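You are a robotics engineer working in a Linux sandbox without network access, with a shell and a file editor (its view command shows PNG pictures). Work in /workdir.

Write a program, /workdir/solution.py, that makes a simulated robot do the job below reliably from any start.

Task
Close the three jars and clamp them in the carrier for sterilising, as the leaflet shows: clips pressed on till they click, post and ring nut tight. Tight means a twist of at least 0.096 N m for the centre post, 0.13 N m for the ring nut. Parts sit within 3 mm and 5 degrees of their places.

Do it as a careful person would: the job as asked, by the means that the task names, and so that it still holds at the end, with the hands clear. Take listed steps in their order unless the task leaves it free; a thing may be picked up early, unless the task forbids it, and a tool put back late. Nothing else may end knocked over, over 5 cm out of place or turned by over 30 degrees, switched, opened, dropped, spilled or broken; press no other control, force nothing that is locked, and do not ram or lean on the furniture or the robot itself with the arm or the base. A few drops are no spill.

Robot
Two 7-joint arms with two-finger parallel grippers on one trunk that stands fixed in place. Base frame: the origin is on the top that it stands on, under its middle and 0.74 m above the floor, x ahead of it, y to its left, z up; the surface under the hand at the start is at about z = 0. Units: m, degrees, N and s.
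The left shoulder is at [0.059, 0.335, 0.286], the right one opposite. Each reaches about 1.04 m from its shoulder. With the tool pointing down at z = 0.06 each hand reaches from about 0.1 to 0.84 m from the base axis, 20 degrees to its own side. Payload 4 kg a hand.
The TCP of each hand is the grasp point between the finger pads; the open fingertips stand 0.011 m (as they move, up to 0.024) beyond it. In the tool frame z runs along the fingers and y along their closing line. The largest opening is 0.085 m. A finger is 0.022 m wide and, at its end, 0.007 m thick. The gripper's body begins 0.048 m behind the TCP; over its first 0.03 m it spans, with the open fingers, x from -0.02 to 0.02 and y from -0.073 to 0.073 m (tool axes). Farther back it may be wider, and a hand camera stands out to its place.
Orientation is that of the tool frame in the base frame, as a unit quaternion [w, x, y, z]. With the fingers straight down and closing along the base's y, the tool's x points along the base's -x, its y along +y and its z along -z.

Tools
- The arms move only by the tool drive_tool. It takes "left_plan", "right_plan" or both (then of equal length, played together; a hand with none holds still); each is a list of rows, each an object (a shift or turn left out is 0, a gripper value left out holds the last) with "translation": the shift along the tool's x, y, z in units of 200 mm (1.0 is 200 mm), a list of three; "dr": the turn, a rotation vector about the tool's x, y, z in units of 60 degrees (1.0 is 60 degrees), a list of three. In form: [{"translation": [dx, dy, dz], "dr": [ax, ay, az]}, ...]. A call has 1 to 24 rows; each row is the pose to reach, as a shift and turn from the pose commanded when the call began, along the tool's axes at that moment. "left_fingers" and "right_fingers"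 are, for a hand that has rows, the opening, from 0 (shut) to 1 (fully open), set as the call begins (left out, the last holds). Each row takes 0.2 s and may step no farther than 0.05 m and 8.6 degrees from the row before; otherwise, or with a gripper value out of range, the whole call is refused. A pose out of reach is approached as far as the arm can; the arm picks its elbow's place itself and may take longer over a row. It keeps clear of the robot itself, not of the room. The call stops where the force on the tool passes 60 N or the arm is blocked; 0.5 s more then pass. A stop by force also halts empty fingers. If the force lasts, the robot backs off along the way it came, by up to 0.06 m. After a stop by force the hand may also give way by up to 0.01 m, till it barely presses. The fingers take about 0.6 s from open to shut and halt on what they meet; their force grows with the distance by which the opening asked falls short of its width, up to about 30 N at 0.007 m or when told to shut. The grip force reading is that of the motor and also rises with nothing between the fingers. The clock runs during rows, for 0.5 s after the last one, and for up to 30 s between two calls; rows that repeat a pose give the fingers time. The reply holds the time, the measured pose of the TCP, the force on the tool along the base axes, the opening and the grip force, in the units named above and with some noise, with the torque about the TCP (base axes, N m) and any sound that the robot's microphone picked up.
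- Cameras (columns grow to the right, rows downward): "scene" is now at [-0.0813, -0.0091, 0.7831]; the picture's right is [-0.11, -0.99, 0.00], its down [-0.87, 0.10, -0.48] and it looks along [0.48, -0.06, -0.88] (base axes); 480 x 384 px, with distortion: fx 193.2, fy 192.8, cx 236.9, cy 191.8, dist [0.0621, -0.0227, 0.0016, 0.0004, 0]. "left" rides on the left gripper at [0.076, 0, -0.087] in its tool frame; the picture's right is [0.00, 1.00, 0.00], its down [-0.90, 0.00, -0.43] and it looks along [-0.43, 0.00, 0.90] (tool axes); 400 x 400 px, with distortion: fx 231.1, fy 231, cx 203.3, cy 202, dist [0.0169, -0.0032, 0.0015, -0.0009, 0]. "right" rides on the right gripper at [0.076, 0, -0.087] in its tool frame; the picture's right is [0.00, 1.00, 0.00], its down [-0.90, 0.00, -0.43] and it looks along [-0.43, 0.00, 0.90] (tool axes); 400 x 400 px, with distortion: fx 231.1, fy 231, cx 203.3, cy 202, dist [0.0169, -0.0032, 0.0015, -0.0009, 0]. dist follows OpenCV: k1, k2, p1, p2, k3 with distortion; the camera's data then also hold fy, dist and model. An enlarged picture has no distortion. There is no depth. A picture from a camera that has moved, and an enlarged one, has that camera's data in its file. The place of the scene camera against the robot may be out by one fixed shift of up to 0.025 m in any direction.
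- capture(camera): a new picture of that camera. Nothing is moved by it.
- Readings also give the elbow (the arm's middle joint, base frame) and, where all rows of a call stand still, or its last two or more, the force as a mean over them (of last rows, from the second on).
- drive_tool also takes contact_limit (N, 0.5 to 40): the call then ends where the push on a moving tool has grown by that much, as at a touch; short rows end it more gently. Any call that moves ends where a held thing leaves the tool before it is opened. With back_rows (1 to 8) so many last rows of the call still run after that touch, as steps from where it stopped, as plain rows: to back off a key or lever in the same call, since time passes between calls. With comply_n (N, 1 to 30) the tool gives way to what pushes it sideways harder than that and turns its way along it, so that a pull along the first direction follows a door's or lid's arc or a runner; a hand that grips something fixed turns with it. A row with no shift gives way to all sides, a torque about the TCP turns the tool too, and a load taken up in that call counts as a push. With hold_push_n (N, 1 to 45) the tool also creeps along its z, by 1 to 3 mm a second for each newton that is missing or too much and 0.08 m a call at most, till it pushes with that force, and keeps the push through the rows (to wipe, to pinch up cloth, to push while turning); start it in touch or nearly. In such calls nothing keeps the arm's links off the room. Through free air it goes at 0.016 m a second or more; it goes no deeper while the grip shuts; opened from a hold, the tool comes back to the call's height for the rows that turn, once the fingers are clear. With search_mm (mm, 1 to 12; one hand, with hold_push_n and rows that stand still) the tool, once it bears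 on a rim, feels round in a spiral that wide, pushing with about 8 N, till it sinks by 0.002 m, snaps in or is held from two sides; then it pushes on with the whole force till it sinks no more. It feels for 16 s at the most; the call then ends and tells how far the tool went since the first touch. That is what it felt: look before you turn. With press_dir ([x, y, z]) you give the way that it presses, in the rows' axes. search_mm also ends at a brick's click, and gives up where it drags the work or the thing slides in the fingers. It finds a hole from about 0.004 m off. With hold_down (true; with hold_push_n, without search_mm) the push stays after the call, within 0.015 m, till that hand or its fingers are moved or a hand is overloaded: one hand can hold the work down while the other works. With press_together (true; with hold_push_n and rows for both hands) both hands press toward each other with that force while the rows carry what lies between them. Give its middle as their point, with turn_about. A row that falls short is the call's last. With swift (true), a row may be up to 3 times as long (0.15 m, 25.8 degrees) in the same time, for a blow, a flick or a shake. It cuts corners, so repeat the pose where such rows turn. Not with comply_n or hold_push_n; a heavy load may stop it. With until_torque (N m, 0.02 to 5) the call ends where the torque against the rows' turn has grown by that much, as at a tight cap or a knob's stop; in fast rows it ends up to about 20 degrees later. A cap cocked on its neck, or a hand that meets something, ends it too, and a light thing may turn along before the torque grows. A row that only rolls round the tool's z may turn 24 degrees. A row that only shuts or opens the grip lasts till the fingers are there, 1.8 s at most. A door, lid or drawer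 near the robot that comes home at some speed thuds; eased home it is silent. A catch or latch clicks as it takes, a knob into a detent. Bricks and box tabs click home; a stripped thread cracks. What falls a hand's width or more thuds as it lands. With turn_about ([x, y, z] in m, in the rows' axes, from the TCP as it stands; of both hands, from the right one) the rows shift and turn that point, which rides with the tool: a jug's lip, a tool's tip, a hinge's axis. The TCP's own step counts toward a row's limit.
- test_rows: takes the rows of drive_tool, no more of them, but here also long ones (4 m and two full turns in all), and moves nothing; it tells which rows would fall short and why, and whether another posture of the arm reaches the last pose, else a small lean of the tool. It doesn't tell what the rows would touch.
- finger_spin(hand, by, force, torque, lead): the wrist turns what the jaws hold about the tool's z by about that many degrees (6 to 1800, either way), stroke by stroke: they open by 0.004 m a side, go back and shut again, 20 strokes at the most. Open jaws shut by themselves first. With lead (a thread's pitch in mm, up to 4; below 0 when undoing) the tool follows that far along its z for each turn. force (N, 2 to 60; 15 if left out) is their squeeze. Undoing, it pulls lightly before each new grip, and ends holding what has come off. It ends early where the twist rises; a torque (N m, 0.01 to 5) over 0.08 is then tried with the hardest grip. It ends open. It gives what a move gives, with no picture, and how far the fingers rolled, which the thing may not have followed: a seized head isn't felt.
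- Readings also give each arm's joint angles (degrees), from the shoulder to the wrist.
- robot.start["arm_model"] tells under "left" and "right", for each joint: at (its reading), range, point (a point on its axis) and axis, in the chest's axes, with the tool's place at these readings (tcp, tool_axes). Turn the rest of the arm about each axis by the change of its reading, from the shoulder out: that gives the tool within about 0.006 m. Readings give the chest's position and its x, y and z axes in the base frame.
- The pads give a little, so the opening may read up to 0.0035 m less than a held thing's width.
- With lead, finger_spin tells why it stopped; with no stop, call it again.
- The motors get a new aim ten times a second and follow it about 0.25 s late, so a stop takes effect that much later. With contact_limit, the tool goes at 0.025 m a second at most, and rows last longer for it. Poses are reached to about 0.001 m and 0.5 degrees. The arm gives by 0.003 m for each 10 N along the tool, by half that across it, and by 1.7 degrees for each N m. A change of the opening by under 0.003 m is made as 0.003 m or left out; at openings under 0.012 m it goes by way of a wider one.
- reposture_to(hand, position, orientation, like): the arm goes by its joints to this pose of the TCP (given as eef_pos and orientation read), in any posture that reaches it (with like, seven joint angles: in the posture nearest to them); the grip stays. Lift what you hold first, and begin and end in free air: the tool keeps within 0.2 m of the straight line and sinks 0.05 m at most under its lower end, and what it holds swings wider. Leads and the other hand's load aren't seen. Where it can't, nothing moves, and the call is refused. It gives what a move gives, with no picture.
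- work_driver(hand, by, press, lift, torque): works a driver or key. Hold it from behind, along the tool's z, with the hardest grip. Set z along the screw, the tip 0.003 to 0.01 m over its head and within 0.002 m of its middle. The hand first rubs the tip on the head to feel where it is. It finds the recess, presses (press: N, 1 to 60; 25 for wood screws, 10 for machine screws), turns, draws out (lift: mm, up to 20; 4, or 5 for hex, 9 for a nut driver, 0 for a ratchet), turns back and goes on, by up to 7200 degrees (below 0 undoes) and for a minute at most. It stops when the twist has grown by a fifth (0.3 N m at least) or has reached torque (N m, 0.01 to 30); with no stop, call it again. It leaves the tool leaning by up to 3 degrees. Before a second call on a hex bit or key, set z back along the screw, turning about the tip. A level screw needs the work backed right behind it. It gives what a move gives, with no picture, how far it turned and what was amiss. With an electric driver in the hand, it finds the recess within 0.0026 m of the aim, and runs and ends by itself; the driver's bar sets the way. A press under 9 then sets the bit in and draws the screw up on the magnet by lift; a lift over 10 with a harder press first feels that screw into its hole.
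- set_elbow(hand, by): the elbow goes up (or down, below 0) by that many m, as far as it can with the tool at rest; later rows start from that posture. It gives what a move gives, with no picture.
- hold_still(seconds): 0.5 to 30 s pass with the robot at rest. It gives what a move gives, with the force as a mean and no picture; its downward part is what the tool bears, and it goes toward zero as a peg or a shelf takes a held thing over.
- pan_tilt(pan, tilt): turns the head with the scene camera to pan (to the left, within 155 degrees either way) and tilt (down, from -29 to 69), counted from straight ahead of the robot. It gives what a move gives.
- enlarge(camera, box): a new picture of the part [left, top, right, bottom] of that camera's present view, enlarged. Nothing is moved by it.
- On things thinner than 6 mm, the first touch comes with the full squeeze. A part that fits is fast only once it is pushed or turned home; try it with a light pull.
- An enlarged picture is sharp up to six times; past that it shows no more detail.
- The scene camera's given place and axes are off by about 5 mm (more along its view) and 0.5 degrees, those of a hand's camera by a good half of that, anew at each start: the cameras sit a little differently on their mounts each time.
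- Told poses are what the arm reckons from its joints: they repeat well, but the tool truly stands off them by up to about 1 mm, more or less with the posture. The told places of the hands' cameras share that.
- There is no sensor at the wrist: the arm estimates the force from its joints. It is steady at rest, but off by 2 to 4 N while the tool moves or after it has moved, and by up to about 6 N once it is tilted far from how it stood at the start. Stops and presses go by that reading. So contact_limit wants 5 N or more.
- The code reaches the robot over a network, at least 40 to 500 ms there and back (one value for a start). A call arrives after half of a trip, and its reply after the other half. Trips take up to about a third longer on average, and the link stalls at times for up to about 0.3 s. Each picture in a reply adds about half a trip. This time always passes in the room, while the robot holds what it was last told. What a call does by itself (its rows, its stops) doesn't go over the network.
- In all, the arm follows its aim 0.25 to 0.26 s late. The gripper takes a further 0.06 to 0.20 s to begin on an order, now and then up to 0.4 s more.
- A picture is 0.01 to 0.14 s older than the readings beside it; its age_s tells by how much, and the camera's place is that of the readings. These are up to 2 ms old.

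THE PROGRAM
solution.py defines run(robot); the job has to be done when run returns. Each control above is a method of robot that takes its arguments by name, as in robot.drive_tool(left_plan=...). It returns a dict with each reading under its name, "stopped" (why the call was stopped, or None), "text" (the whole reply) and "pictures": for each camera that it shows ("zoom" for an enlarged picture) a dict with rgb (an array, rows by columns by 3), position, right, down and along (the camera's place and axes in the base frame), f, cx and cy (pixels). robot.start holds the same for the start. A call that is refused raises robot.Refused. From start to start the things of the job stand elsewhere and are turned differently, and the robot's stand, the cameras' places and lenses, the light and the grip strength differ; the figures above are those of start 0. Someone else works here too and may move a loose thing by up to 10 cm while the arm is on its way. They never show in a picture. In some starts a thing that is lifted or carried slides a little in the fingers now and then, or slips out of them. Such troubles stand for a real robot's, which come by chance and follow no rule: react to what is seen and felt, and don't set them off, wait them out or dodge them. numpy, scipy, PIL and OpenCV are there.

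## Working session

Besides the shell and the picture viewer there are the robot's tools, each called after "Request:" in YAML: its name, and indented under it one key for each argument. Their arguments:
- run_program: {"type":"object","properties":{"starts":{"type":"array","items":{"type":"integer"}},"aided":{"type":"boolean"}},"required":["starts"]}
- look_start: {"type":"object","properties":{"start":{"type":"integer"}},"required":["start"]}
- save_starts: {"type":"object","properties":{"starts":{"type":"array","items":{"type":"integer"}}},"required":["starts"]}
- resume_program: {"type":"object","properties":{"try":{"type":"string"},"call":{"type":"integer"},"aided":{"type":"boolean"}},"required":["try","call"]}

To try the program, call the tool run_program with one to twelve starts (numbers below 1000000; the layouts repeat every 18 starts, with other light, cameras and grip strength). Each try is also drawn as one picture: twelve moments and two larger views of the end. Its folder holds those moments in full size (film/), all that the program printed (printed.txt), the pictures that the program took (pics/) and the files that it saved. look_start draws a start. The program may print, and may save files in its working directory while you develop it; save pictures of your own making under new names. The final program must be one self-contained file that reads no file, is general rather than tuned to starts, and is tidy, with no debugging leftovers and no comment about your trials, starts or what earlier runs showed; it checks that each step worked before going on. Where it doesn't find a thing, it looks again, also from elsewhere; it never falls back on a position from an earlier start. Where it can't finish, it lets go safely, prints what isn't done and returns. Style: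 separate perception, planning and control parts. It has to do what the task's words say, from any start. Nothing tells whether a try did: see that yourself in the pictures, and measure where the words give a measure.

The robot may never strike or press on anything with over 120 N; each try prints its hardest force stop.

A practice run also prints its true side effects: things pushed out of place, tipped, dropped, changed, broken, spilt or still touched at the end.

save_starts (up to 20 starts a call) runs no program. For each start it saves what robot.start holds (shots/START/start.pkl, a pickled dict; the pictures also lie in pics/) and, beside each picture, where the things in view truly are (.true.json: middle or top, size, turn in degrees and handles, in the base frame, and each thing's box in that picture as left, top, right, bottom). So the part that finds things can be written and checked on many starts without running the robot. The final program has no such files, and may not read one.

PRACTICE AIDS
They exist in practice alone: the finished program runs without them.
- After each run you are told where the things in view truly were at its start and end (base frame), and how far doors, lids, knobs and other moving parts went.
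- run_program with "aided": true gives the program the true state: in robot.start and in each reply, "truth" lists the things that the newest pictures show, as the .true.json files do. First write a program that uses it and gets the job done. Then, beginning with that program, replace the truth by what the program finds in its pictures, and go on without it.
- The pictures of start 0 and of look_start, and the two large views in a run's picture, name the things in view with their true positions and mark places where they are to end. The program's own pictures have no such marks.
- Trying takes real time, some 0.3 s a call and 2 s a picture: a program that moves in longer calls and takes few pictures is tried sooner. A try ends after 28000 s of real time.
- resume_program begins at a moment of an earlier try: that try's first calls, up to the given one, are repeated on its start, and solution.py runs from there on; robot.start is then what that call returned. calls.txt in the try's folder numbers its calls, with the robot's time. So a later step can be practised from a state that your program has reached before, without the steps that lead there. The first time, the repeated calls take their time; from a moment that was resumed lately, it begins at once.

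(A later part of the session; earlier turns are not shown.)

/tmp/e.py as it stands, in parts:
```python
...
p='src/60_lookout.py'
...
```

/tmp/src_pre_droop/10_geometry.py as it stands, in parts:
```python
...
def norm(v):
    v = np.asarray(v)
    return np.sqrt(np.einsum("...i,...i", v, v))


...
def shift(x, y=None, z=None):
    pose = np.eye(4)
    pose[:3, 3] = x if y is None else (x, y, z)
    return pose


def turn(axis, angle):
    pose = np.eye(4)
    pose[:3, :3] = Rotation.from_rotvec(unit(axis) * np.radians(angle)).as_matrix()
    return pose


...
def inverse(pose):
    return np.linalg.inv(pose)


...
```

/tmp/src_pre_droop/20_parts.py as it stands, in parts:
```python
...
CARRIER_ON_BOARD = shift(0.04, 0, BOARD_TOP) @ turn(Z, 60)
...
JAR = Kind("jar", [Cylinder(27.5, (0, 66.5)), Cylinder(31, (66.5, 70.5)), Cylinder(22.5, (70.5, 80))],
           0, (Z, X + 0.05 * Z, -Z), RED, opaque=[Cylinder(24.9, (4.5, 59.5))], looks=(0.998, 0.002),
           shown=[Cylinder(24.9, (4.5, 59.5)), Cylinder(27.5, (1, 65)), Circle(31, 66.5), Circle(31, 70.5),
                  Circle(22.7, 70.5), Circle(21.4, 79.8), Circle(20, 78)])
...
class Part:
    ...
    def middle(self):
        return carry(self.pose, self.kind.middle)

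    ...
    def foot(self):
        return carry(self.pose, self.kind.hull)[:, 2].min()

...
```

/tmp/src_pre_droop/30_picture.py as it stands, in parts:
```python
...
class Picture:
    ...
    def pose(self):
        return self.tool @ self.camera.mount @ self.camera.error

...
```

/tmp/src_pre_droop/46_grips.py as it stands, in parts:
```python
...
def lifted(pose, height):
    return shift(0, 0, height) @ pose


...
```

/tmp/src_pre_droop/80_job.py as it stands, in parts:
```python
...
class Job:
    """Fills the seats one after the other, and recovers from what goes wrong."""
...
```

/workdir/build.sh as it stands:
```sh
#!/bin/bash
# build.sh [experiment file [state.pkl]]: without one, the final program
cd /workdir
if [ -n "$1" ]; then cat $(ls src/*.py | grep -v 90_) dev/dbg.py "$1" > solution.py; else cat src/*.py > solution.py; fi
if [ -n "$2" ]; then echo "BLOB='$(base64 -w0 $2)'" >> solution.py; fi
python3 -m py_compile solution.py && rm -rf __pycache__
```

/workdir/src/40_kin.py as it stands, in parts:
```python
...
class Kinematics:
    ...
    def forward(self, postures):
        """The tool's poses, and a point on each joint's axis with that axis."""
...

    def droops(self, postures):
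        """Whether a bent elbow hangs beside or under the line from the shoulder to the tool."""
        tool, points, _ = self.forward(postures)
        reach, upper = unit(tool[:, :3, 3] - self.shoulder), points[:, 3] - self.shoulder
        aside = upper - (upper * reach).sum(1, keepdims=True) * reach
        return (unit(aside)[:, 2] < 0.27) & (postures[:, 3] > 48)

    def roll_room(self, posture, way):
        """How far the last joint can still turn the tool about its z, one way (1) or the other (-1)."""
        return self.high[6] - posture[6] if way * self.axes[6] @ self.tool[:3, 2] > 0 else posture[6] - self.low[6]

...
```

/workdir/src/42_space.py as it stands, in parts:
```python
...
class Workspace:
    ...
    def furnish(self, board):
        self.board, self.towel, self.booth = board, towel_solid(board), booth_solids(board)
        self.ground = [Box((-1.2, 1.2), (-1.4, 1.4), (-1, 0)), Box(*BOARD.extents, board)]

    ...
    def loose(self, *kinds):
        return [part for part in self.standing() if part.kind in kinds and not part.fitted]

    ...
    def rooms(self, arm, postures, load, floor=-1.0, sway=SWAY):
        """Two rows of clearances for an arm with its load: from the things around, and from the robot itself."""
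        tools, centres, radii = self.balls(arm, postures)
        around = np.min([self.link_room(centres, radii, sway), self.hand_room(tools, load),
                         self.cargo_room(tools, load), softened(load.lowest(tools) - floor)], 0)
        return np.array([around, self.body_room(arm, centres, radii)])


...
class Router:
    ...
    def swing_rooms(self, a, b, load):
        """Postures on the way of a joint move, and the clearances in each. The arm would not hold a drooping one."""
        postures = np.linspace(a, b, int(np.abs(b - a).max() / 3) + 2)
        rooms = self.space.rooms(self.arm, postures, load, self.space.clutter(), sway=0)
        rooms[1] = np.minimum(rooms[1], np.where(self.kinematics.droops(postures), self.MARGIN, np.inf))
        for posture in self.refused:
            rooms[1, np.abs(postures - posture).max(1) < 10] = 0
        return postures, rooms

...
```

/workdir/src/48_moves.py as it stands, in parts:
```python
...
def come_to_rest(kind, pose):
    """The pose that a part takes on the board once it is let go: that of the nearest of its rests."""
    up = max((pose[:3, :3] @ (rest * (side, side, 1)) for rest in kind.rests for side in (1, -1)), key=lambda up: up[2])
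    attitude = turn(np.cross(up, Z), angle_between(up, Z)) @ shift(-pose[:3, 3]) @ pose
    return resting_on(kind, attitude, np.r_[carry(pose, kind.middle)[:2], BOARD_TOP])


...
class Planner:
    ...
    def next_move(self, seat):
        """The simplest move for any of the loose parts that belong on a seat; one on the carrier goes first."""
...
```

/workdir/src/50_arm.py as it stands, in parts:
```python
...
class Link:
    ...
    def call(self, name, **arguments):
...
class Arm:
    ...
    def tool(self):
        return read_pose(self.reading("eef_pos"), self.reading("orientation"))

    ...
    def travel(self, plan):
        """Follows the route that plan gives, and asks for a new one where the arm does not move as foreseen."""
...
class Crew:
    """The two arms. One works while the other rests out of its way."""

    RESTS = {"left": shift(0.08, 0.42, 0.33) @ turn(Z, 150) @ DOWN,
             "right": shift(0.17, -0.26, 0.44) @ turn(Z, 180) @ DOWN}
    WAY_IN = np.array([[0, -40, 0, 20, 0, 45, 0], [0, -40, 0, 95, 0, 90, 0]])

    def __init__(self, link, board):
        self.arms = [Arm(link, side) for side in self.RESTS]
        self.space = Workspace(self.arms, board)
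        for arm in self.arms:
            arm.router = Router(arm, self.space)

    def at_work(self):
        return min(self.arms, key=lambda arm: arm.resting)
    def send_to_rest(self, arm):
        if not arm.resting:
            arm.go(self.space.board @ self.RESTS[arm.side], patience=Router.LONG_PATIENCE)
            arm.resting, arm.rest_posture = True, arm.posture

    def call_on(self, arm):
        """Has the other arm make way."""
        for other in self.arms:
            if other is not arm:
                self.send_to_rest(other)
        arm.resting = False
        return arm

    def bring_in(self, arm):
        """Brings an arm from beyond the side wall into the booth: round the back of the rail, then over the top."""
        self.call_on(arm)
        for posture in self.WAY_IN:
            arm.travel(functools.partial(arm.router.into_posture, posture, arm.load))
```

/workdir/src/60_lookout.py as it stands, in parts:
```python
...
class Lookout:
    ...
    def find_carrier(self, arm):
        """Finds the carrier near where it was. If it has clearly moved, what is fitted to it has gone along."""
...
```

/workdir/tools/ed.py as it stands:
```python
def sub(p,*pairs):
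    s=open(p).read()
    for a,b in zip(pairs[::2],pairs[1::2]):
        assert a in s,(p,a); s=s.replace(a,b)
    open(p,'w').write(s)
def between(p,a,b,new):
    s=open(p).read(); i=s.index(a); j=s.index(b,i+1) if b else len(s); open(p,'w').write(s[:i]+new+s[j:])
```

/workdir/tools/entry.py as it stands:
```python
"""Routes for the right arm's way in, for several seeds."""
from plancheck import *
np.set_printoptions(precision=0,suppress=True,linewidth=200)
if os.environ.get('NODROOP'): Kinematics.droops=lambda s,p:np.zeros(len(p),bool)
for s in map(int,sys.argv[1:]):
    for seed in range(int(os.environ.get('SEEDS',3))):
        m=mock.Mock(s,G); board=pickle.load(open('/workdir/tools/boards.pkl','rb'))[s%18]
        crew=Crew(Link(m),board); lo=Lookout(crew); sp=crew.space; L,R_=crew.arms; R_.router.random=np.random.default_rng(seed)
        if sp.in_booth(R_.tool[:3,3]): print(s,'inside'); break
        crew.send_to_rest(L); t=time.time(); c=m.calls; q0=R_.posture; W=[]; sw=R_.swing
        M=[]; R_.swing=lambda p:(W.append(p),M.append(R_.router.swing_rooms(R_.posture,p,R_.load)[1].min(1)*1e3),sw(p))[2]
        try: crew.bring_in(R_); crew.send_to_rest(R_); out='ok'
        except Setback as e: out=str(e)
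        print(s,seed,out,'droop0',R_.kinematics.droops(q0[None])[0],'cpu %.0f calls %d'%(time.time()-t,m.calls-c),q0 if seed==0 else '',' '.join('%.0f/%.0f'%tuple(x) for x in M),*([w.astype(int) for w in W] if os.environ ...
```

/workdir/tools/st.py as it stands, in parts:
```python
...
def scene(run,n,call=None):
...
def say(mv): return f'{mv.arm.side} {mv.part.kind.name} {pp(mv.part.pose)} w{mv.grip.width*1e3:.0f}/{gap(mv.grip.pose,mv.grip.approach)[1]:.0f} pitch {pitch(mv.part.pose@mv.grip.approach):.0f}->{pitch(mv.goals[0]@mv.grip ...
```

```bash
cd /workdir/tools && export OMP_NUM_THREADS=1 && python3 - <<'E'
from ed import *
P='/workdir/src/50_arm.py'
sub(P,'''    WAY_IN = np.array([[0, -40, 0, 20, 0, 45, 0], [0, -40, 0, 95, 0, 90, 0]])
''','''    ROUND_THE_BACK = [(-165, 65, -90, 45, 30, 70, 130), (-165, 50, 25, 40, 0, 25, 100),
                      (-165, -6, 25, 55, 0, 25, 100), (-35, -16, 135, 48, 0, 25, 100)]
    OVER_THE_TOP = [(-10, -80, 100, 25, 0, 40, 100), (-5, -75, 0, 25, 0, 90, 100), (-5, -25, -12, 100, 0, 90, 100)]
''')
between(P,'    def bring_in(',None,'''    def bring_in(self, arm):
        """Brings an arm from beyond the side wall into the booth; one whose shoulder leans back is half way there."""
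        self.call_on(arm)
        for posture in self.ROUND_THE_BACK * bool(arm.posture[1] > 0) + self.OVER_THE_TOP:
            arm.travel(functools.partial(arm.router.into_posture, np.array(posture, float), arm.load))


''')
P='/workdir/src/42_space.py'
sub(P,' The arm would not hold a drooping one.','','''        rooms[1] = np.minimum(rooms[1], np.where(self.kinematics.droops(postures), self.MARGIN, np.inf))
''','')
between('/workdir/src/40_kin.py','    def droops(','    def roll_room','')
sub('entry.py',"'droop0',R_.kinematics.droops(q0[None])[0],",'')
E
cd .. && ./build.sh && cd tools && SEEDS=2 timeout 560 python3 entry.py 3 22 57 72 74 75 | sed 's/  */ /g;s/\[ /[/g'
```

```text
3 0 ok cpu 0 calls 12 [68. -54. 64. 104. 48. 102. 175.] 8/88 30/196 30/97
3 1 ok cpu 0 calls 12 8/88 30/196 30/97
22 0 ok cpu 1 calls 23 [-104. 45. -96. 110. 46. 81. 175.] 5/127 30/248 25/78 30/43 30/67 30/195 30/97 18/129
22 1 ok cpu 1 calls 23 5/127 30/248 25/78 30/43 30/67 30/195 30/97 18/129
57 0 ok cpu 0 calls 24 [-96. 45. -74. 88. 44. 80. -160.] 6/206 30/248 30/78 30/43 30/68 30/196 30/97
57 1 ok cpu 0 calls 24 6/206 30/248 30/78 30/43 30/68 30/196 30/97
72 0 ok cpu 1 calls 23 [-102. 47. -109. 98. 44. 98. 173.] 6/104 30/247 26/77 30/43 30/68 30/195 30/97 21/129
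72 1 ok cpu 1 calls 23 6/104 30/247 26/77 30/43 30/68 30/195 30/97 21/129
74 0 ok cpu 1 calls 23 [-104. 46. -109. 97. 43. 98. 176.] 6/106 30/248 26/77 30/43 30/67 30/195 30/97 22/129
74 1 ok cpu 1 calls 23 6/106 30/248 26/77 30/43 30/67 30/195 30/97 22/129
75 0 ok cpu 0 calls 23 [-107. 53. -118. 94. 48. 109. 175.] 4/82 30/247 30/77 30/42 30/67 30/195 30/97
75 1 ok cpu 0 calls 23 4/82 30/247 30/77 30/42 30/67 30/195 30/97
```

```bash
cd /workdir && cat > dev/entry.py <<'E'
def run(robot):
    job=Job(robot); crew=job.crew; lo=job.lookout
    arms=sorted(crew.arms,key=lambda arm:norm(arm.tool[:2,3]-lo.carrier.pose[:2,3]))
    lo.find_carrier(arms[0]); crew.space.furnish(lo.carrier.pose@inverse(CARRIER_ON_BOARD))
    dev=[]; call=job.link.call
    def spy(name,**k):
        r=call(name,**k)
        if name=='reposture_to' and k['hand']=='right':
            a=crew.arms[1]; dev.append('%.0f/%.0f'%(np.abs(a.posture-k['like']).max(),1e3*norm(np.diff(a.kinematics.forward(np.array([a.posture,k['like']]))[1][:,3],axis=0))[0]))
        return r
    job.link.call=spy
    try: crew.bring_in(arms[1]); crew.send_to_rest(arms[1])
    except Setback as e: print(e)
    print(arms[1].side,' '.join(dev),crew.arms[1].posture)
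E
./build.sh dev/entry.py
```

```text
(no output)
```

Request:
run_program:
  starts: [3,22,72,75]
  aided: true

```text
start 3: the program ran to its end; ended at 43 s after 22 calls; force stops 0; side effects: none; picture: runs/029_start3/film.png
truly, at the start (base frame, m): little coulis jar middle [0.233, 0.059, 0.05], turned -121.0 degrees; rubber seal middle [0.269, 0.185, 0.019], turned -90.0 degrees; glass lid middle [0.281, -0.289, 0.018], turned -176.0 degrees; little coulis jar middle [0.389, 0.046, 0.05], turned 85.0 degrees; rubber seal middle [0.365, 0.185, 0.019], turned -90.0 degrees; little coulis jar middle [0.507, 0.057, 0.05], turned 84.0 degrees; rubber seal middle [0.461, 0.185, 0.019], turned -90.0 degrees; three-armed holder middle [0.278, -0.18, 0.018], turned 90.0 degrees; spring clip middle [0.3, -0.459, 0.018], turned -37.0 degrees; spring clip middle [0.255, -0.384, 0.017], turned -87.0 degrees; spring clip middle [0.422, -0.423, 0.017], turned -36.0 degrees; centre post middle [0.255, -0.035, 0.072], turned -90.0 degrees; ring nut middle [0.201, -0.071, 0.015], turned -90.0 degrees; blue hand towel middle [0.208, -0.537, 0.585], its own corners [[0.335, -0.536, 0.433], [0.098, -0.529, 0.444], [0.073, -0.54, 0.456], [0.343, -0.547, 0.461]], 6% lying open; carrier base middle [0.405, -0.105, 0.025], turned -90.0 degrees; little blue t-shirt middle [0.486, 0.383, 0.035], its own corners (two of the hem, then the upper outer ends) [[0.411, 0.385, 0.002], [0.477, 0.39, 0.001], [0.539, 0.292, 0.001], [0.428, 0.465, 0.001]], the middle of its top edge [0.575, 0.36, 0.002], 21% lying open
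truly, at the end (base frame, m): little coulis jar middle [0.233, 0.059, 0.05], turned -121.0 degrees; rubber seal middle [0.269, 0.185, 0.019], turned -90.0 degrees; glass lid middle [0.281, -0.289, 0.018], turned -176.0 degrees; little coulis jar middle [0.389, 0.046, 0.05], turned 85.0 degrees; rubber seal middle [0.365, 0.185, 0.019], turned -90.0 degrees; glass lid middle [0.365, -0.29, 0.018], turned -90.0 degrees; little coulis jar middle [0.507, 0.057, 0.05], turned 84.0 degrees; rubber seal middle [0.461, 0.185, 0.019], turned -90.0 degrees; glass lid middle [0.467, -0.274, 0.018], turned -131.0 degrees; three-armed holder middle [0.278, -0.18, 0.018], turned 90.0 degrees; spring clip middle [0.3, -0.459, 0.018], turned -37.0 degrees; spring clip middle [0.255, -0.384, 0.017], turned -87.0 degrees; spring clip middle [0.422, -0.423, 0.017], turned -36.0 degrees; centre post middle [0.255, -0.035, 0.072], turned -90.0 degrees; ring nut middle [0.201, -0.071, 0.015], turned -90.0 degrees; little blue t-shirt middle [0.486, 0.383, 0.035], its own corners (two of the hem, then the upper outer ends) [[0.411, 0.385, 0.002], [0.477, 0.39, 0.001], [0.539, 0.292, 0.001], [0.428, 0.465, 0.001]], the middle of its top edge [0.575, 0.36, 0.002], 21% lying open
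right 2/8 1/3 4/5 1/1 1/3 1/1 1/0 1/2 4/12 [-10.7  24.9 -12.2  50.6   5.3 105.1   0.6]

start 22: the program ran to its end; ended at 97 s after 41 calls; force stops 0; side effects: none; picture: runs/029_start22/film.png
truly, at the start (base frame, m): little coulis jar middle [0.169, 0.14, 0.05], turned 122.0 degrees; rubber seal middle [0.219, 0.235, 0.019], turned -90.0 degrees; glass lid middle [0.23, -0.262, 0.018], turned 78.0 degrees; little coulis jar middle [0.343, 0.112, 0.05], turned 148.0 degrees; rubber seal middle [0.315, 0.235, 0.019], turned -90.0 degrees; glass lid middle [0.315, -0.24, 0.018], turned -90.0 degrees; little coulis jar middle [0.445, 0.116, 0.05], turned -44.0 degrees; rubber seal middle [0.411, 0.235, 0.019], turned -90.0 degrees; glass lid middle [0.411, -0.24, 0.018], turned -90.0 degrees; three-armed holder middle [0.228, -0.13, 0.018], turned 90.0 degrees; spring clip middle [0.244, -0.412, 0.016], turned 31.0 degrees; spring clip middle [0.315, -0.345, 0.03], turned -90.0 degrees; spring clip middle [0.449, -0.358, 0.017], turned -88.0 degrees; centre post middle [0.205, 0.015, 0.072], turned -90.0 degrees; ring nut middle [0.155, -0.036, 0.015], turned -90.0 degrees; little blue t-shirt middle [0.436, 0.433, 0.035], its own corners (two of the hem, then the upper outer ends) [[0.361, 0.434, 0.002], [0.427, 0.44, 0.001], [0.489, 0.341, 0.001], [0.378, 0.515, 0.001]], the middle of its top edge [0.526, 0.41, 0.002], 21% lying open
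truly, at the end (base frame, m): little coulis jar middle [0.169, 0.14, 0.05], turned 122.0 degrees; rubber seal middle [0.219, 0.235, 0.019], turned -90.0 degrees; glass lid middle [0.23, -0.262, 0.018], turned 78.0 degrees; little coulis jar middle [0.343, 0.112, 0.05], turned 148.0 degrees; rubber seal middle [0.315, 0.235, 0.019], turned -90.0 degrees; glass lid middle [0.315, -0.24, 0.018], turned -90.0 degrees; little coulis jar middle [0.445, 0.116, 0.05], turned -44.0 degrees; rubber seal middle [0.411, 0.235, 0.019], turned -90.0 degrees; glass lid middle [0.411, -0.24, 0.018], turned -90.0 degrees; three-armed holder middle [0.228, -0.13, 0.018], turned 90.0 degrees; spring clip middle [0.244, -0.412, 0.016], turned 31.0 degrees; spring clip middle [0.315, -0.345, 0.03], turned -90.0 degrees; spring clip middle [0.449, -0.358, 0.017], turned -88.0 degrees; centre post middle [0.205, 0.015, 0.072], turned -90.0 degrees; ring nut middle [0.155, -0.036, 0.015], turned -90.0 degrees; little blue t-shirt middle [0.436, 0.433, 0.035], its own corners (two of the hem, then the upper outer ends) [[0.361, 0.434, 0.002], [0.427, 0.44, 0.001], [0.489, 0.341, 0.001], [0.378, 0.515, 0.001]], the middle of its top edge [0.526, 0.41, 0.002], 21% lying open
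right 1/4 2/5 1/3 1/0 1/1 1/2 1/2 3/3 3/6 2/1 4/5 2/2 2/4 3/4 2/2 1/2 1/3 1/3 1/7 3/10 5/2 4/6 [ 26.   17.1  36.7  64.3 -10.3 101.6   7.6]

start 72: the program ran to its end; ended at 68 s after 33 calls; force stops 0; side effects: none; picture: runs/029_start72/film.png
truly, at the start (base frame, m): little coulis jar middle [0.247, 0.106, 0.05], turned 169.0 degrees; rubber seal middle [0.269, 0.235, 0.019], turned -90.0 degrees; glass lid middle [0.235, -0.237, 0.018], turned -93.0 degrees; little coulis jar middle [0.371, 0.096, 0.05], turned -8.0 degrees; rubber seal middle [0.365, 0.235, 0.019], turned -90.0 degrees; glass lid middle [0.365, -0.24, 0.018], turned -90.0 degrees; little coulis jar middle [0.47, 0.152, 0.05], turned -179.0 degrees; rubber seal middle [0.461, 0.235, 0.019], turned -90.0 degrees; glass lid middle [0.461, -0.24, 0.018], turned -90.0 degrees; three-armed holder middle [0.278, -0.13, 0.018], turned 90.0 degrees; spring clip middle [0.274, -0.329, 0.017], turned -70.0 degrees; spring clip middle [0.228, -0.355, 0.017], turned 121.0 degrees; spring clip middle [0.453, -0.319, 0.017], turned 83.0 degrees; centre post middle [0.255, 0.015, 0.072], turned -90.0 degrees; ring nut middle [0.212, -0.008, 0.014], turned 88.0 degrees; carrier base middle [0.405, -0.055, 0.025], turned -90.0 degrees
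truly, at the end (base frame, m): little coulis jar middle [0.247, 0.106, 0.05], turned 169.0 degrees; rubber seal middle [0.269, 0.235, 0.019], turned -90.0 degrees; glass lid middle [0.235, -0.237, 0.018], turned -93.0 degrees; little coulis jar middle [0.371, 0.096, 0.05], turned -8.0 degrees; rubber seal middle [0.365, 0.235, 0.019], turned -90.0 degrees; glass lid middle [0.365, -0.24, 0.018], turned -90.0 degrees; little coulis jar middle [0.47, 0.152, 0.05], turned -179.0 degrees; rubber seal middle [0.461, 0.235, 0.019], turned -90.0 degrees; glass lid middle [0.461, -0.24, 0.018], turned -90.0 degrees; three-armed holder middle [0.278, -0.13, 0.018], turned 90.0 degrees; spring clip middle [0.274, -0.329, 0.017], turned -70.0 degrees; spring clip middle [0.228, -0.355, 0.017], turned 121.0 degrees; spring clip middle [0.453, -0.319, 0.017], turned 83.0 degrees; centre post middle [0.255, 0.015, 0.072], turned -90.0 degrees; ring nut middle [0.212, -0.008, 0.014], turned 88.0 degrees; little blue t-shirt middle [0.486, 0.433, 0.035], its own corners (two of the hem, then the upper outer ends) [[0.411, 0.434, 0.002], [0.477, 0.44, 0.001], [0.539, 0.341, 0.001], [0.428, 0.515, 0.001]], the middle of its top edge [0.576, 0.41, 0.002], 21% lying open
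right 1/1 1/4 1/2 0/1 1/1 1/2 1/3 3/3 3/6 4/5 3/5 3/4 2/4 1/2 2/2 1/4 0/1 0/2 1/5 2/7 5/0 2/3 [ 17.2  23.6  30.   54.1 -12.3 104.9   6.9]

start 75: the program ran to its end; ended at 66 s after 34 calls; force stops 0; side effects: none; picture: runs/029_start75/film.png
truly, at the start (base frame, m): little coulis jar middle [0.233, 0.059, 0.05], turned -121.0 degrees; rubber seal middle [0.269, 0.185, 0.019], turned -90.0 degrees; glass lid middle [0.281, -0.289, 0.018], turned -176.0 degrees; little coulis jar middle [0.389, 0.046, 0.05], turned 85.0 degrees; rubber seal middle [0.365, 0.185, 0.019], turned -90.0 degrees; little coulis jar middle [0.507, 0.057, 0.05], turned 84.0 degrees; rubber seal middle [0.461, 0.185, 0.019], turned -90.0 degrees; glass lid middle [0.467, -0.274, 0.018], turned -132.0 degrees; three-armed holder middle [0.278, -0.18, 0.018], turned 90.0 degrees; spring clip middle [0.3, -0.459, 0.018], turned -37.0 degrees; spring clip middle [0.254, -0.384, 0.017], turned -87.0 degrees; spring clip middle [0.421, -0.423, 0.017], turned -36.0 degrees; centre post middle [0.255, -0.035, 0.072], turned -90.0 degrees; ring nut middle [0.201, -0.071, 0.015], turned -90.0 degrees; blue hand towel middle [0.208, -0.537, 0.585], its own corners [[0.335, -0.536, 0.433], [0.098, -0.53, 0.444], [0.073, -0.539, 0.456], [0.343, -0.545, 0.461]], 6% lying open; carrier base middle [0.405, -0.105, 0.025], turned -90.0 degrees
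truly, at the end (base frame, m): little coulis jar middle [0.233, 0.059, 0.05], turned -121.0 degrees; rubber seal middle [0.269, 0.185, 0.019], turned -90.0 degrees; glass lid middle [0.281, -0.289, 0.018], turned -176.0 degrees; little coulis jar middle [0.389, 0.046, 0.05], turned 85.0 degrees; rubber seal middle [0.365, 0.185, 0.019], turned -90.0 degrees; glass lid middle [0.365, -0.29, 0.018], turned -90.0 degrees; little coulis jar middle [0.507, 0.057, 0.05], turned 84.0 degrees; rubber seal middle [0.461, 0.185, 0.019], turned -90.0 degrees; glass lid middle [0.467, -0.274, 0.018], turned -132.0 degrees; three-armed holder middle [0.278, -0.18, 0.018], turned 90.0 degrees; spring clip middle [0.3, -0.459, 0.018], turned -37.0 degrees; spring clip middle [0.254, -0.384, 0.017], turned -87.0 degrees; spring clip middle [0.421, -0.423, 0.017], turned -36.0 degrees; centre post middle [0.255, -0.035, 0.072], turned -90.0 degrees; ring nut middle [0.201, -0.071, 0.015], turned -90.0 degrees; little blue t-shirt middle [0.486, 0.383, 0.035], its own corners (two of the hem, then the upper outer ends) [[0.411, 0.384, 0.002], [0.477, 0.39, 0.001], [0.539, 0.291, 0.001], [0.428, 0.465, 0.001]], the middle of its top edge [0.576, 0.36, 0.002], 21% lying open
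right 0/2 2/4 2/2 1/1 0/1 3/4 2/4 2/1 2/2 1/2 4/5 1/3 3/3 3/4 2/1 0/1 0/1 0/1 1/5 3/8 [ -9.8  24.4 -10.1  51.1   4.3 104.8   1.1]
```

```bash
cd /workdir && cat src/70_handler.py src/80_job.py
```

```text
# ======================================================================================
# Control: picking and placing
# ======================================================================================

TOUCH = 6.0


class Handler:
    """Takes parts up and sets them down."""

    PROBES = [0 * X] + [radius * MM * heading(angle + 30 * ring) for ring, radius in enumerate((1.1, 2.2))
                        for angle in (0, 180, 60, 240, 120, 300)]

    def __init__(self, crew, lookout):
        self.crew, self.space, self.lookout = crew, crew.space, lookout

    def pick(self, move):
        """Takes the part of a move and lifts it a little."""
        arm, part, grip = self.crew.call_on(move.arm), move.part, move.grip
        arm.set_opening(grip.opening)
        arm.go(*move.way)
        self.lookout.confirm(arm, part)
        try:
            self.close_in(arm, part, grip)
        except Setback:
            self.let_go(arm, grip.opening)
            raise
        self.lookout.measure_hold(arm, part, grip.width)
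        arm.move(lifted(arm.aim, 0.025), step=0.008)
        self.check_hold(arm)

    def close_in(self, arm, part, grip):
        tool = part.pose @ grip.approach
        reply = arm.drive(polyline([arm.aim, backed_off(tool, 0.8 * BACK_OFF), tool], step=0.01), contact_limit=8)
        if reply["stopped"] and gap(arm.tool, tool)[0] > 2 * MM:
            self.lookout.doubt(tool[:3, 3])
            raise Setback(f"the hand met something on its way to the {part.kind.name}")
        arm.true_up(tool)
        if part.kind is SEAL and nearest(self.space.ground, carry(tool, arm.load.corners)).min() < 1.5 * MM:
            arm.move(lifted(tool, -4 * MM), step=1 * MM, contact_limit=TOUCH)
        if not arm.close_on(grip.width):
            part.lost = True
            raise Setback(f"the fingers did not close on the {part.kind.name}")
        part.pose = tool @ inverse(grip.pose)

    @staticmethod
    def feel_hold(arm):
        part = arm.load.part
        part.pose = arm.tool @ arm.load.hold
        if not arm.holds(arm.load.opening):
            raise Setback(f"the {part.kind.name} has slipped out")

    def check_hold(self, arm):
        """Makes sure that the load is still in the fingers, and follows it where it has slid."""
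        self.feel_hold(arm)
        self.lookout.follow_hold(arm)

    def carry_to(self, arm, goals, seat=None):
        """Brings the load above the first goal at which it can be set down, and returns that goal."""
        for goal in goals:
            with contextlib.suppress(Unreachable):
                arm.go(*way_down(goal, inverse(arm.load.hold), seat))
                self.check_hold(arm)
                return goal
        raise Setback(f"there is no free way with the {arm.load.part.kind.name}")

    def lower(self, arm, goal, force=TOUCH):
        """Lowers the load onto a goal till it touches, and returns by how much it stays above."""
        tool = goal @ inverse(arm.load.hold)
        touched = arm.move(lifted(tool, -8 * MM), step=3 * MM, contact_limit=force)["stopped"]
        self.feel_hold(arm)
        height = arm.tool[2, 3] - tool[2, 3]
        if not touched and height < -4 * MM:
            raise Setback(f"the {arm.load.part.kind.name} finds nothing to rest on")
        return height

    @staticmethod
    def let_go(arm, opening):
        if arm.load.part:
            arm.load.part.held = False
        arm.set_opening(opening)
        arm.move(backed_off(arm.aim), step=0.015)

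    def set_down(self, arm, goals):
        """Sets the load down, to be looked at again as it has come to rest."""
        part, goal = arm.load.part, self.carry_to(arm, goals)
        if self.lower(arm, goal) > 8 * MM:
            self.lookout.doubt(goal[:3, 3])
        self.let_go(arm, min(arm.load.opening + 0.02, FULL_OPENING))
        part.lost = True

    def line_up(self, move):
        """Brings the load just over its seat, by pictures of both, and returns the pose in which it is to end."""
        arm, seat = move.arm, move.seat
        self.carry_to(arm, move.goals, seat)
        self.lookout.sight(arm, seat.support())
        goal = seat.nearest_pose(arm.load.part.pose)
        above = lifted(goal, seat.rise + 4 * MM)
        arm.move(above @ inverse(arm.load.hold), step=0.008, settle=1)
        self.check_hold(arm)
        distance, angle = gap(inverse(arm.load.hold), move.grip.pose)
        if distance > 8 * MM or angle > 10:
            raise Setback(f"the {seat.kind.name} has slid too far in the fingers")
        arm.true_up(above @ inverse(arm.load.hold))
        return goal

    def insert(self, arm, goal, slack):
        """Lowers the lined-up load to within slack of a goal, and returns by how much it stays above.

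        Where it catches, it is tried a little to each side.
        """
        above = arm.aim
        for offset in self.PROBES:
            if offset.any():
                arm.drive([above, shift(offset) @ above])
            if (height := self.lower(arm, shift(offset) @ goal)) < slack:
                return height
        raise Setback(f"the {arm.load.part.kind.name} does not go down")

    def press(self, part, grips, force):
        """Bears on a part with the fingertips, set as in one of some grips; returns by how much they stay above."""
        for arm in self.space.arms_for(part.middle()):
            for grip in sorted(grips, key=lambda grip: gap(arm.aim, part.pose @ grip.pose)[1]):
                tool = part.pose @ grip.pose
                with contextlib.suppress(Unreachable):
                    self.crew.call_on(arm).set_opening(grip.width)
                    arm.go(above := lifted(tool, 0.013), tool)
                    arm.true_up(above)
                    arm.stay(7, hold_push_n=force)
                    height = arm.tool[2, 3] - tool[2, 3]
                    self.let_go(arm, grip.width + 4 * MM)
                    return height
        raise Unreachable(f"no hand gets over the {part.kind.name}")

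    def clear_hand(self, arm):
        """After a setback: puts what the hand still holds back where it came from, or else down where it is."""
        load = arm.load
        if not load.part:
            return
        if arm.holds(load.opening):
            with contextlib.suppress(Setback):
                arm.move(lifted(arm.aim, 0.03), step=0.01, contact_limit=20)
                self.check_hold(arm)
                return self.set_down(arm, [load.origin])
        if arm.holds(load.opening):
            arm.move(lifted(arm.aim, -arm.aim[2, 3]), step=0.01, contact_limit=TOUCH)
        load.part.pose, load.part.held, load.part.lost = arm.tool @ load.hold, False, True
        arm.set_opening(min(load.opening + 0.012, FULL_OPENING))
        tools = arm.aim[None]
        if arm.load.lowest(tools)[0] < self.space.clutter() + 0.01 or self.space.hand_room(tools, arm.load)[0] < 0.025:
            arm.move(backed_off(arm.aim), step=0.015, contact_limit=10)


# ======================================================================================
# Control: the job
# ======================================================================================

POST_TORQUE, NUT_TORQUE = 0.18, 0.3
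THREAD_PITCH, POST_THREAD, NUT_THREAD = 1.25 * MM, 5 * MM, 7.5 * MM
SEAL_PUSHES, CLIP_PUSHES = (15, 30), (15, 25, 35, 45)


class Fitter:
    """Fits a part that hangs lined up over its seat, each kind in its own way, and makes sure that it is home."""

    def __init__(self, handler):
        self.handler, self.lookout = handler, handler.lookout

    def fit(self, move):
        arm, part, seat = move.arm, move.part, move.seat
        goal = self.handler.line_up(move)
        ways = {POST: self.screw_post, JAR: self.slip_on, SEAL: self.roll_seal, LID: self.seat_lid,
                CLIP: self.press_clip, HOLDER: self.slip_on, NUT: self.screw_nut}
        ways[part.kind](arm, goal)
        self.handler.let_go(arm, move.grip.opening)
        part.pose, part.fitted = goal, True
        try:
            if part.kind is SEAL:
                self.press_seal(part)
            if part.kind in (JAR, SEAL, HOLDER):
                self.lookout.check_seat(part)
        except Setback:
            part.fitted, part.lost = False, True
            raise
        seat.part = part

    def slip_on(self, arm, goal):
        self.handler.insert(arm, goal, 3 * MM)

    def roll_seal(self, arm, goal):
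        way = way_in(SEAL, goal) @ inverse(arm.load.hold)
        arm.move(way[0], step=5 * MM)
        if arm.drive(polyline(way, step=2.5 * MM, angle=2.5), contact_limit=20)["stopped"]:
            raise Setback("the seal catches on the jar's neck")

    def press_seal(self, seal):
        """A seal clings to the neck and stays askew, so the fingertips press it down twice, crosswise."""
        for push in SEAL_PUSHES:
            if max(self.handler.press(seal, grips, push) for grips in SEAL_PRESSES) < 2 * MM:
                return
        raise Setback("the seal does not go down")

    def seat_lid(self, arm, goal):
        if self.handler.insert(arm, goal, 5 * MM) > 1.5 * MM and self.handler.lower(arm, goal, 15) > 3 * MM:
            raise Setback("the lid does not come down on its seal")

    def press_clip(self, arm, goal):
        clicks = arm.link.clicks
        self.handler.insert(arm, goal, 6 * MM)
        for push in CLIP_PUSHES:
            if arm.link.clicks == clicks:
                arm.stay(6, hold_push_n=push)
        if arm.link.clicks == clicks:
            raise Setback("the clip does not click")

    def start_thread(self, arm, goal, thread):
        """Sets the load on its stud, with the tool along it."""
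        self.handler.insert(arm, goal, thread + 4 * MM)
        load, tool = arm.load, arm.aim
        if pitch(tool) > 1.5 or norm(load.hold[:2, 3]) > 2 * MM:
            arm.stay(1, opening=load.opening + 0.012)
            arm.move(frame(np.r_[load.part.pose[:2, 3], tool[2, 3]], tool[:3, 1], -Z), step=2 * MM, settle=1)
            arm.load = Load(load.opening, load.part, inverse(arm.tool) @ load.part.pose, load.origin)

    @staticmethod
    def tighten(stroke, thread):
        """Makes strokes, telling each how far there is still to turn, till the twist ends three in a row.

        Returns the angle, and whether that came at the thread's end.
        """
        turned, stops, full = 0, 0, 360 * thread / THREAD_PITCH
        while stops < 3 and turned < full + 720:
            angle, stopped = stroke(0 if stops else full - turned)
            turned += max(angle, 5)
            stops = stops + 1 if stopped and angle < 10 else int(stopped)
        return turned, stops == 3 and turned > full - 540

    def screw_post(self, arm, goal):
        self.start_thread(arm, goal, POST_THREAD)
        turned, tight = self.tighten(lambda _: arm.spin(720, THREAD_PITCH, torque=POST_TORQUE), POST_THREAD)
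        if not tight:
            while turned > -360 and not arm.holds(arm.load.opening):
                turned -= max(abs(arm.spin(-720, THREAD_PITCH)[0]), 90)
            arm.close_on(arm.load.opening)
            raise Setback("the post does not screw down")

    @staticmethod
    def turn_nut(arm, axis, angle, step, torque):
        """Takes a fresh hold of the nut's ring, half a turn back if the wrist needs that, and turns it by up to angle.

        Returns how far it turned, and whether the twist ended that.
        """
        way = np.sign(angle)
        if arm.kinematics.roll_room(arm.posture, way) < 100:
            arm.stay(1, opening=0.05)
            arm.wind(axis, -180 * way, 7.5)
        else:
            arm.stay(1, opening=0.016)
        if not arm.close_on(arm.load.opening):
            raise Setback("the fingers did not close on the nut's ring")
        before, angle = arm.tool, way * np.clip(arm.kinematics.roll_room(arm.posture, way) - 15, 30, abs(angle))
        stopped = arm.wind(axis, angle, step, THREAD_PITCH, until_torque=torque)["stopped"]
        return gap(before, arm.tool)[1], bool(stopped)

    def screw_nut(self, arm, goal):
        """Runs the nut down in long strokes, and does the last half turn slowly, so that its twist is felt in time."""
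        def stroke(left):
            if left > 210:
                return self.turn_nut(arm, axis, min(left - 170, 170), 7.1, 1.5 * NUT_TORQUE)
            return self.turn_nut(arm, axis, 54, 2.25, NUT_TORQUE)

        self.start_thread(arm, goal, NUT_THREAD)
        axis = arm.load.part.pose[:3, 3]
        turned, tight = self.tighten(stroke, NUT_THREAD)
        if not tight:
            while turned > -180:
                turned -= max(self.turn_nut(arm, axis, -170, 7.1, 1.0)[0], 30)
            raise Setback("the nut does not screw down")


class Job:
    """Fills the seats one after the other, and recovers from what goes wrong."""

    MOVES, DEAD_ENDS = 12, 3

    def __init__(self, robot):
        self.link = Link(robot)
        self.crew = Crew(self.link, find_board(self.link))
        self.lookout, self.planner = Lookout(self.crew), Planner(self.crew.space)
        self.handler = Handler(self.crew, self.lookout)
        self.fitter, self.seats = Fitter(self.handler), assembly(self.lookout.carrier)

    def next_move(self, seat):
        """Plans a move; where there is none, the parts in question are marked to be measured anew."""
        self.lookout.find_again(seat.kind)
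        try:
            return self.planner.next_move(seat)
        except Unreachable:
            for part in self.crew.space.loose(seat.kind):
                part.lost = True
            raise

    def make(self, move):
        try:
            self.handler.pick(move)
            if move.seat:
                self.fitter.fit(move)
            else:
                self.handler.set_down(move.arm, move.goals)
        except Setback as setback:
            print(f"Setback: {setback}.")
            self.planner.shun(move)
            self.handler.clear_hand(move.arm)

    def fill(self, seat):
        for _ in range(self.MOVES):
            self.make(persist(self.next_move, seat, tries=self.DEAD_ENDS))
            if seat.part:
                return
        raise Setback(f"the {seat.kind.name} could not be fitted")

    def do(self):
        self.lookout.survey()
        for seat in self.seats:
            self.fill(seat)

    def wind_up(self):
        """Leaves both hands empty and out of the way."""
        for arm in self.crew.arms:
            with contextlib.suppress(Setback):
                self.handler.clear_hand(arm)
                self.crew.send_to_rest(arm)

    def undone(self):
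        return [seat.kind.name for seat in self.seats if not seat.part]
```

```bash
cd /workdir && cat tools/st.py tools/plancheck.py | cut -c1-230
```

```text
"""A planning scene from a state that a development run saved."""
from pc2 import *
import glob
KK={k.name:k for k in (BOARD,STICKS,CARRIER,POST,JAR,SEAL,LID,CLIP,HOLDER,NUT)}
def scene(run,n,call=None):
    S=pickle.load(open(f'/workdir/runs/{run}/state{n}.pkl','rb')); m=mock.Mock(int(run.split('start')[1]),G); crew=Crew(Link(m),S['board']); sp=crew.space
    for name,pose,*flags in S['parts']:
        p=Part(KK[name],pose); p.held,p.lost,p.fitted=flags; sp.parts.append(p)
    seats=assembly(sp.parts[0])
    for seat,i in zip(seats,S['seats']): seat.part=None if i is None else sp.parts[i]
    if call:
        f=open(f'/workdir/runs/{run}/moves.pkl','rb')
        while True:
            c,name,k,b,a=pickle.load(f)
            if c>=call: break
        for h in m.k: m.q[h]=np.array(a[h+'_joint angles']); m.aim[h]=m.k[h].forward(m.q[h][None])[0][0]
        crew.arms[0].link.call('hold_still',seconds=0.5)
        for arm,s in zip(crew.arms,S['arms']): arm.aim=arm.tool; arm.rest_posture=s['rest']; arm.resting=s['resting']
    else:
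        for arm in sorted(crew.arms,key=lambda a:a.side): crew.send_to_rest(arm)
    return crew,sp,Planner(sp),seats
def say(mv): return f'{mv.arm.side} {mv.part.kind.name} {pp(mv.part.pose)} w{mv.grip.width*1e3:.0f}/{gap(mv.grip.pose,mv.grip.approach)[1]:.0f} pitch {pitch(mv.part.pose@mv.grip.approach):.0f}->{pitch(mv.goals[0]@mv.grip.pose):.0f
"""Plans the moves for the parts as the pictures of run 013 show them, with a kinematic mock."""
import sys,time,pickle,os; sys.path.insert(0,'/workdir/tools')
from data import *
import mock
G=source('89'); globals().update({k:v for k,v in G.items() if not k.startswith('__')})
K={k.name:k for k in (POST,JAR,SEAL,LID,CLIP,HOLDER,NUT)}
HOOK=None
def parts_of(run):
    f=run+'/poses.pkl'
    if not os.path.exists(f):
        J=calibrated(G,run); out=[]
        for (tag,c),es in groups(J).items():
            fit=best_fit(K[tag],np.r_[c[:2],0.012 if tag=='seal' else 0.007],[e['pic'] for e in es])
            if clarity(fit)>PROOF: out.append((tag,fit.pose))
        pickle.dump((J['board'],out),open(f,'wb'))
    return pickle.load(open(f,'rb'))
def pp(pose): return '(%.0f,%.0f,%.0f|y%.0f t%.0f)'%(*(pose[:3,3]*1e3),bearing(pose[:3,0]),angle_between(pose[:3,2],Z))
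LAST=[]
_go=Arm.go
def go(self,*legs,**k): LAST[:]=[self.side,legs,k]; return _go(self,*legs,**k)
Arm.go=go
def simulate(start,board,poses,verbose=False):
    m=mock.Mock(start,G); crew=Crew(Link(m),board); sp=crew.space
    carrier=Part(CARRIER,board@CARRIER_ON_BOARD); carrier.fitted=True
    sp.parts=[carrier]+[Part(K[n],p) for n,p in poses]+[Part(STICKS,p) for n,p in poses if n=='seal']
    pl=Planner(sp); crew.send_to_rest(crew.arms[1])
    for seat in assembly(carrier):
        if os.environ.get('FROM') and list(K).index(seat.kind.name)<list(K).index(os.environ['FROM']):
            sp.parts=[p for p in sp.parts if p is not (sp.loose(seat.kind) or [None])[0]]
            seat.part=Part(seat.kind,seat.poses()[0]); seat.part.fitted=True; sp.parts.append(seat.part); continue
        for _ in range(5):
            t=time.time(); t0=m.t; s=''
            try:
                mv=pl.next_move(seat); t1=time.time(); arm=crew.call_on(mv.arm); part=mv.part; tool=part.pose@mv.grip.approach
                s=f'{arm.side[0]} {part.kind.name} {pp(inverse(board)@part.pose)} w{mv.grip.width*1e3:.0f}/{gap(mv.grip.pose,mv.grip.approach)[1]:.0f} room {pl.grip_room(part,mv.grip,tool)*1e3:.1f} pitch {pitch(tool):.0f}->{pitch(
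                arm.set_opening(mv.grip.opening); legs=mv.way; arm.go(*legs); arm.move(backed_off(tool)); arm.move(tool); part.held=True; arm.load=Load(mv.grip.width,part,inverse(mv.grip.pose)); arm.move(lifted(tool,0.025))
                for i,goal in enumerate(mv.goals[:5]):
                    tool=goal@mv.grip.pose; h=seat.rise+0.016 if mv.seat else 0.02; way=(way_in(part.kind,goal) if mv.seat else [goal])@mv.grip.pose
                    try: arm.go(lifted(tool,h),*way,backed_off(way[-1])); break
                    except Unreachable: s+=' (retry)'
                else: raise Setback('no way with load '+s)
                arm.move(tool); part.held=False; arm.set_opening(mv.grip.opening); arm.move(backed_off(tool))
                part.pose=goal if mv.seat else come_to_rest(part.kind,goal)
                if verbose or not mv.seat or 'retry' in s or m.t-t0>25: print('  ',s,'cpu %.1f+%.1f sim %.0f'%(t1-t,time.time()-t1,m.t-t0))
            except Setback as e:
                print('   FAIL',seat.kind.name,e,s); 
                pickle.dump(dict(start=start,board=board,q=m.q,parts=[(p.kind.name,p.pose,p.held,p.lost,p.fitted) for p in sp.parts],arms=[(a.resting,a.rest_posture,a.load.opening,a.load.hold,a.load.part and sp.parts.index(a.load.
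                if seat.kind is not LID: return
                seat.part=Part(seat.kind,seat.poses()[0]); break
            if mv.seat: part.fitted,seat.part=True,part; break
    print(start,'sim %.0f'%m.t)
if __name__=='__main__':
    for run in RUNS:
        s=int(run.split('start')[1])
        if len(sys.argv)>1 and str(s) not in sys.argv[1:]: continue
        board,poses=parts_of(run); simulate(s%18,board,poses,len(sys.argv)==2)
```

```bash
cd /workdir/tools && export OMP_NUM_THREADS=1 && ls ../runs/027_start70/state* ../runs/027_start54/state* | head -8 | tr '\n' ' '; cat > inv.py <<'E'
from st import *
for run in ('027_start70','027_start54','027_start76'):
  n=sorted(int(f.split('state')[-1][:-4]) for f in glob.glob(f'/workdir/runs/{run}/state*.pkl'))[1]
  for which in (0,2):
    crew,sp,pl,seats=scene(run,n); jars=sp.loose(JAR); jars.sort(key=lambda p:p.pose[0,3]); j=jars[which]
    for o in jars:
        if o is not j: sp.parts.remove(o)
    mid=j.middle(); foot=j.foot(); j.pose=shift(mid[0],mid[1],0)@turn(X,180); j.pose=lifted(j.pose,foot-j.foot())
    seat=[s for s in seats if not s.part][0]; print(run,which,seat.kind.name,pp(j.pose))
    for _ in range(5):
        t=time.time()
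        try: mv=pl.next_move(seat)
        except Setback as e: print('  FAIL',e); break
        print('  ',say(mv),'cpu %.0f'%(time.time()-t))
        if mv.seat: break
        j.pose=come_to_rest(JAR,mv.goals[0])
E
timeout 550 python3 inv.py
```

```text
../runs/027_start54/state234.pkl ../runs/027_start54/state263.pkl ../runs/027_start54/state289.pkl ../runs/027_start54/state315.pkl ../runs/027_start54/state342.pkl ../runs/027_start54/state393.pkl ../runs/027_start54/state433.pkl ../runs/027_start54/state476.pkl Traceback (most recent call last):
  File "/workdir/tools/inv.py", line 5, in <module>
    crew,sp,pl,seats=scene(run,n); jars=sp.loose(JAR); jars.sort(key=lambda p:p.pose[0,3]); j=jars[which]
                     ~~~~~^^^^^^^
  File "/workdir/tools/st.py", line 6, in scene
    S=pickle.load(open(f'/workdir/runs/{run}/state{n}.pkl','rb')); m=mock.Mock(int(run.split('start')[1]),G); crew=Crew(Link(m),S['board']); sp=crew.space
                                                                     ~~~~~~~~~^^^^^^^^^^^^^^^^^^^^^^^^^^^^^^
  File "/workdir/tools/mock.py", line 7, in __init__
    s.G=G; s.start=pickle.load(open(f'/workdir/shots/{start}/start.pkl','rb')); s.t=0; s.verbose=verbose; s.calls=0
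                               ~~~~^^^^^^^^^^^^^^^^^^^^^^^^^^^^^^^^^^^^^^^^^^
FileNotFoundError: [Errno 2] No such file or directory: '/workdir/shots/70/start.pkl'
```

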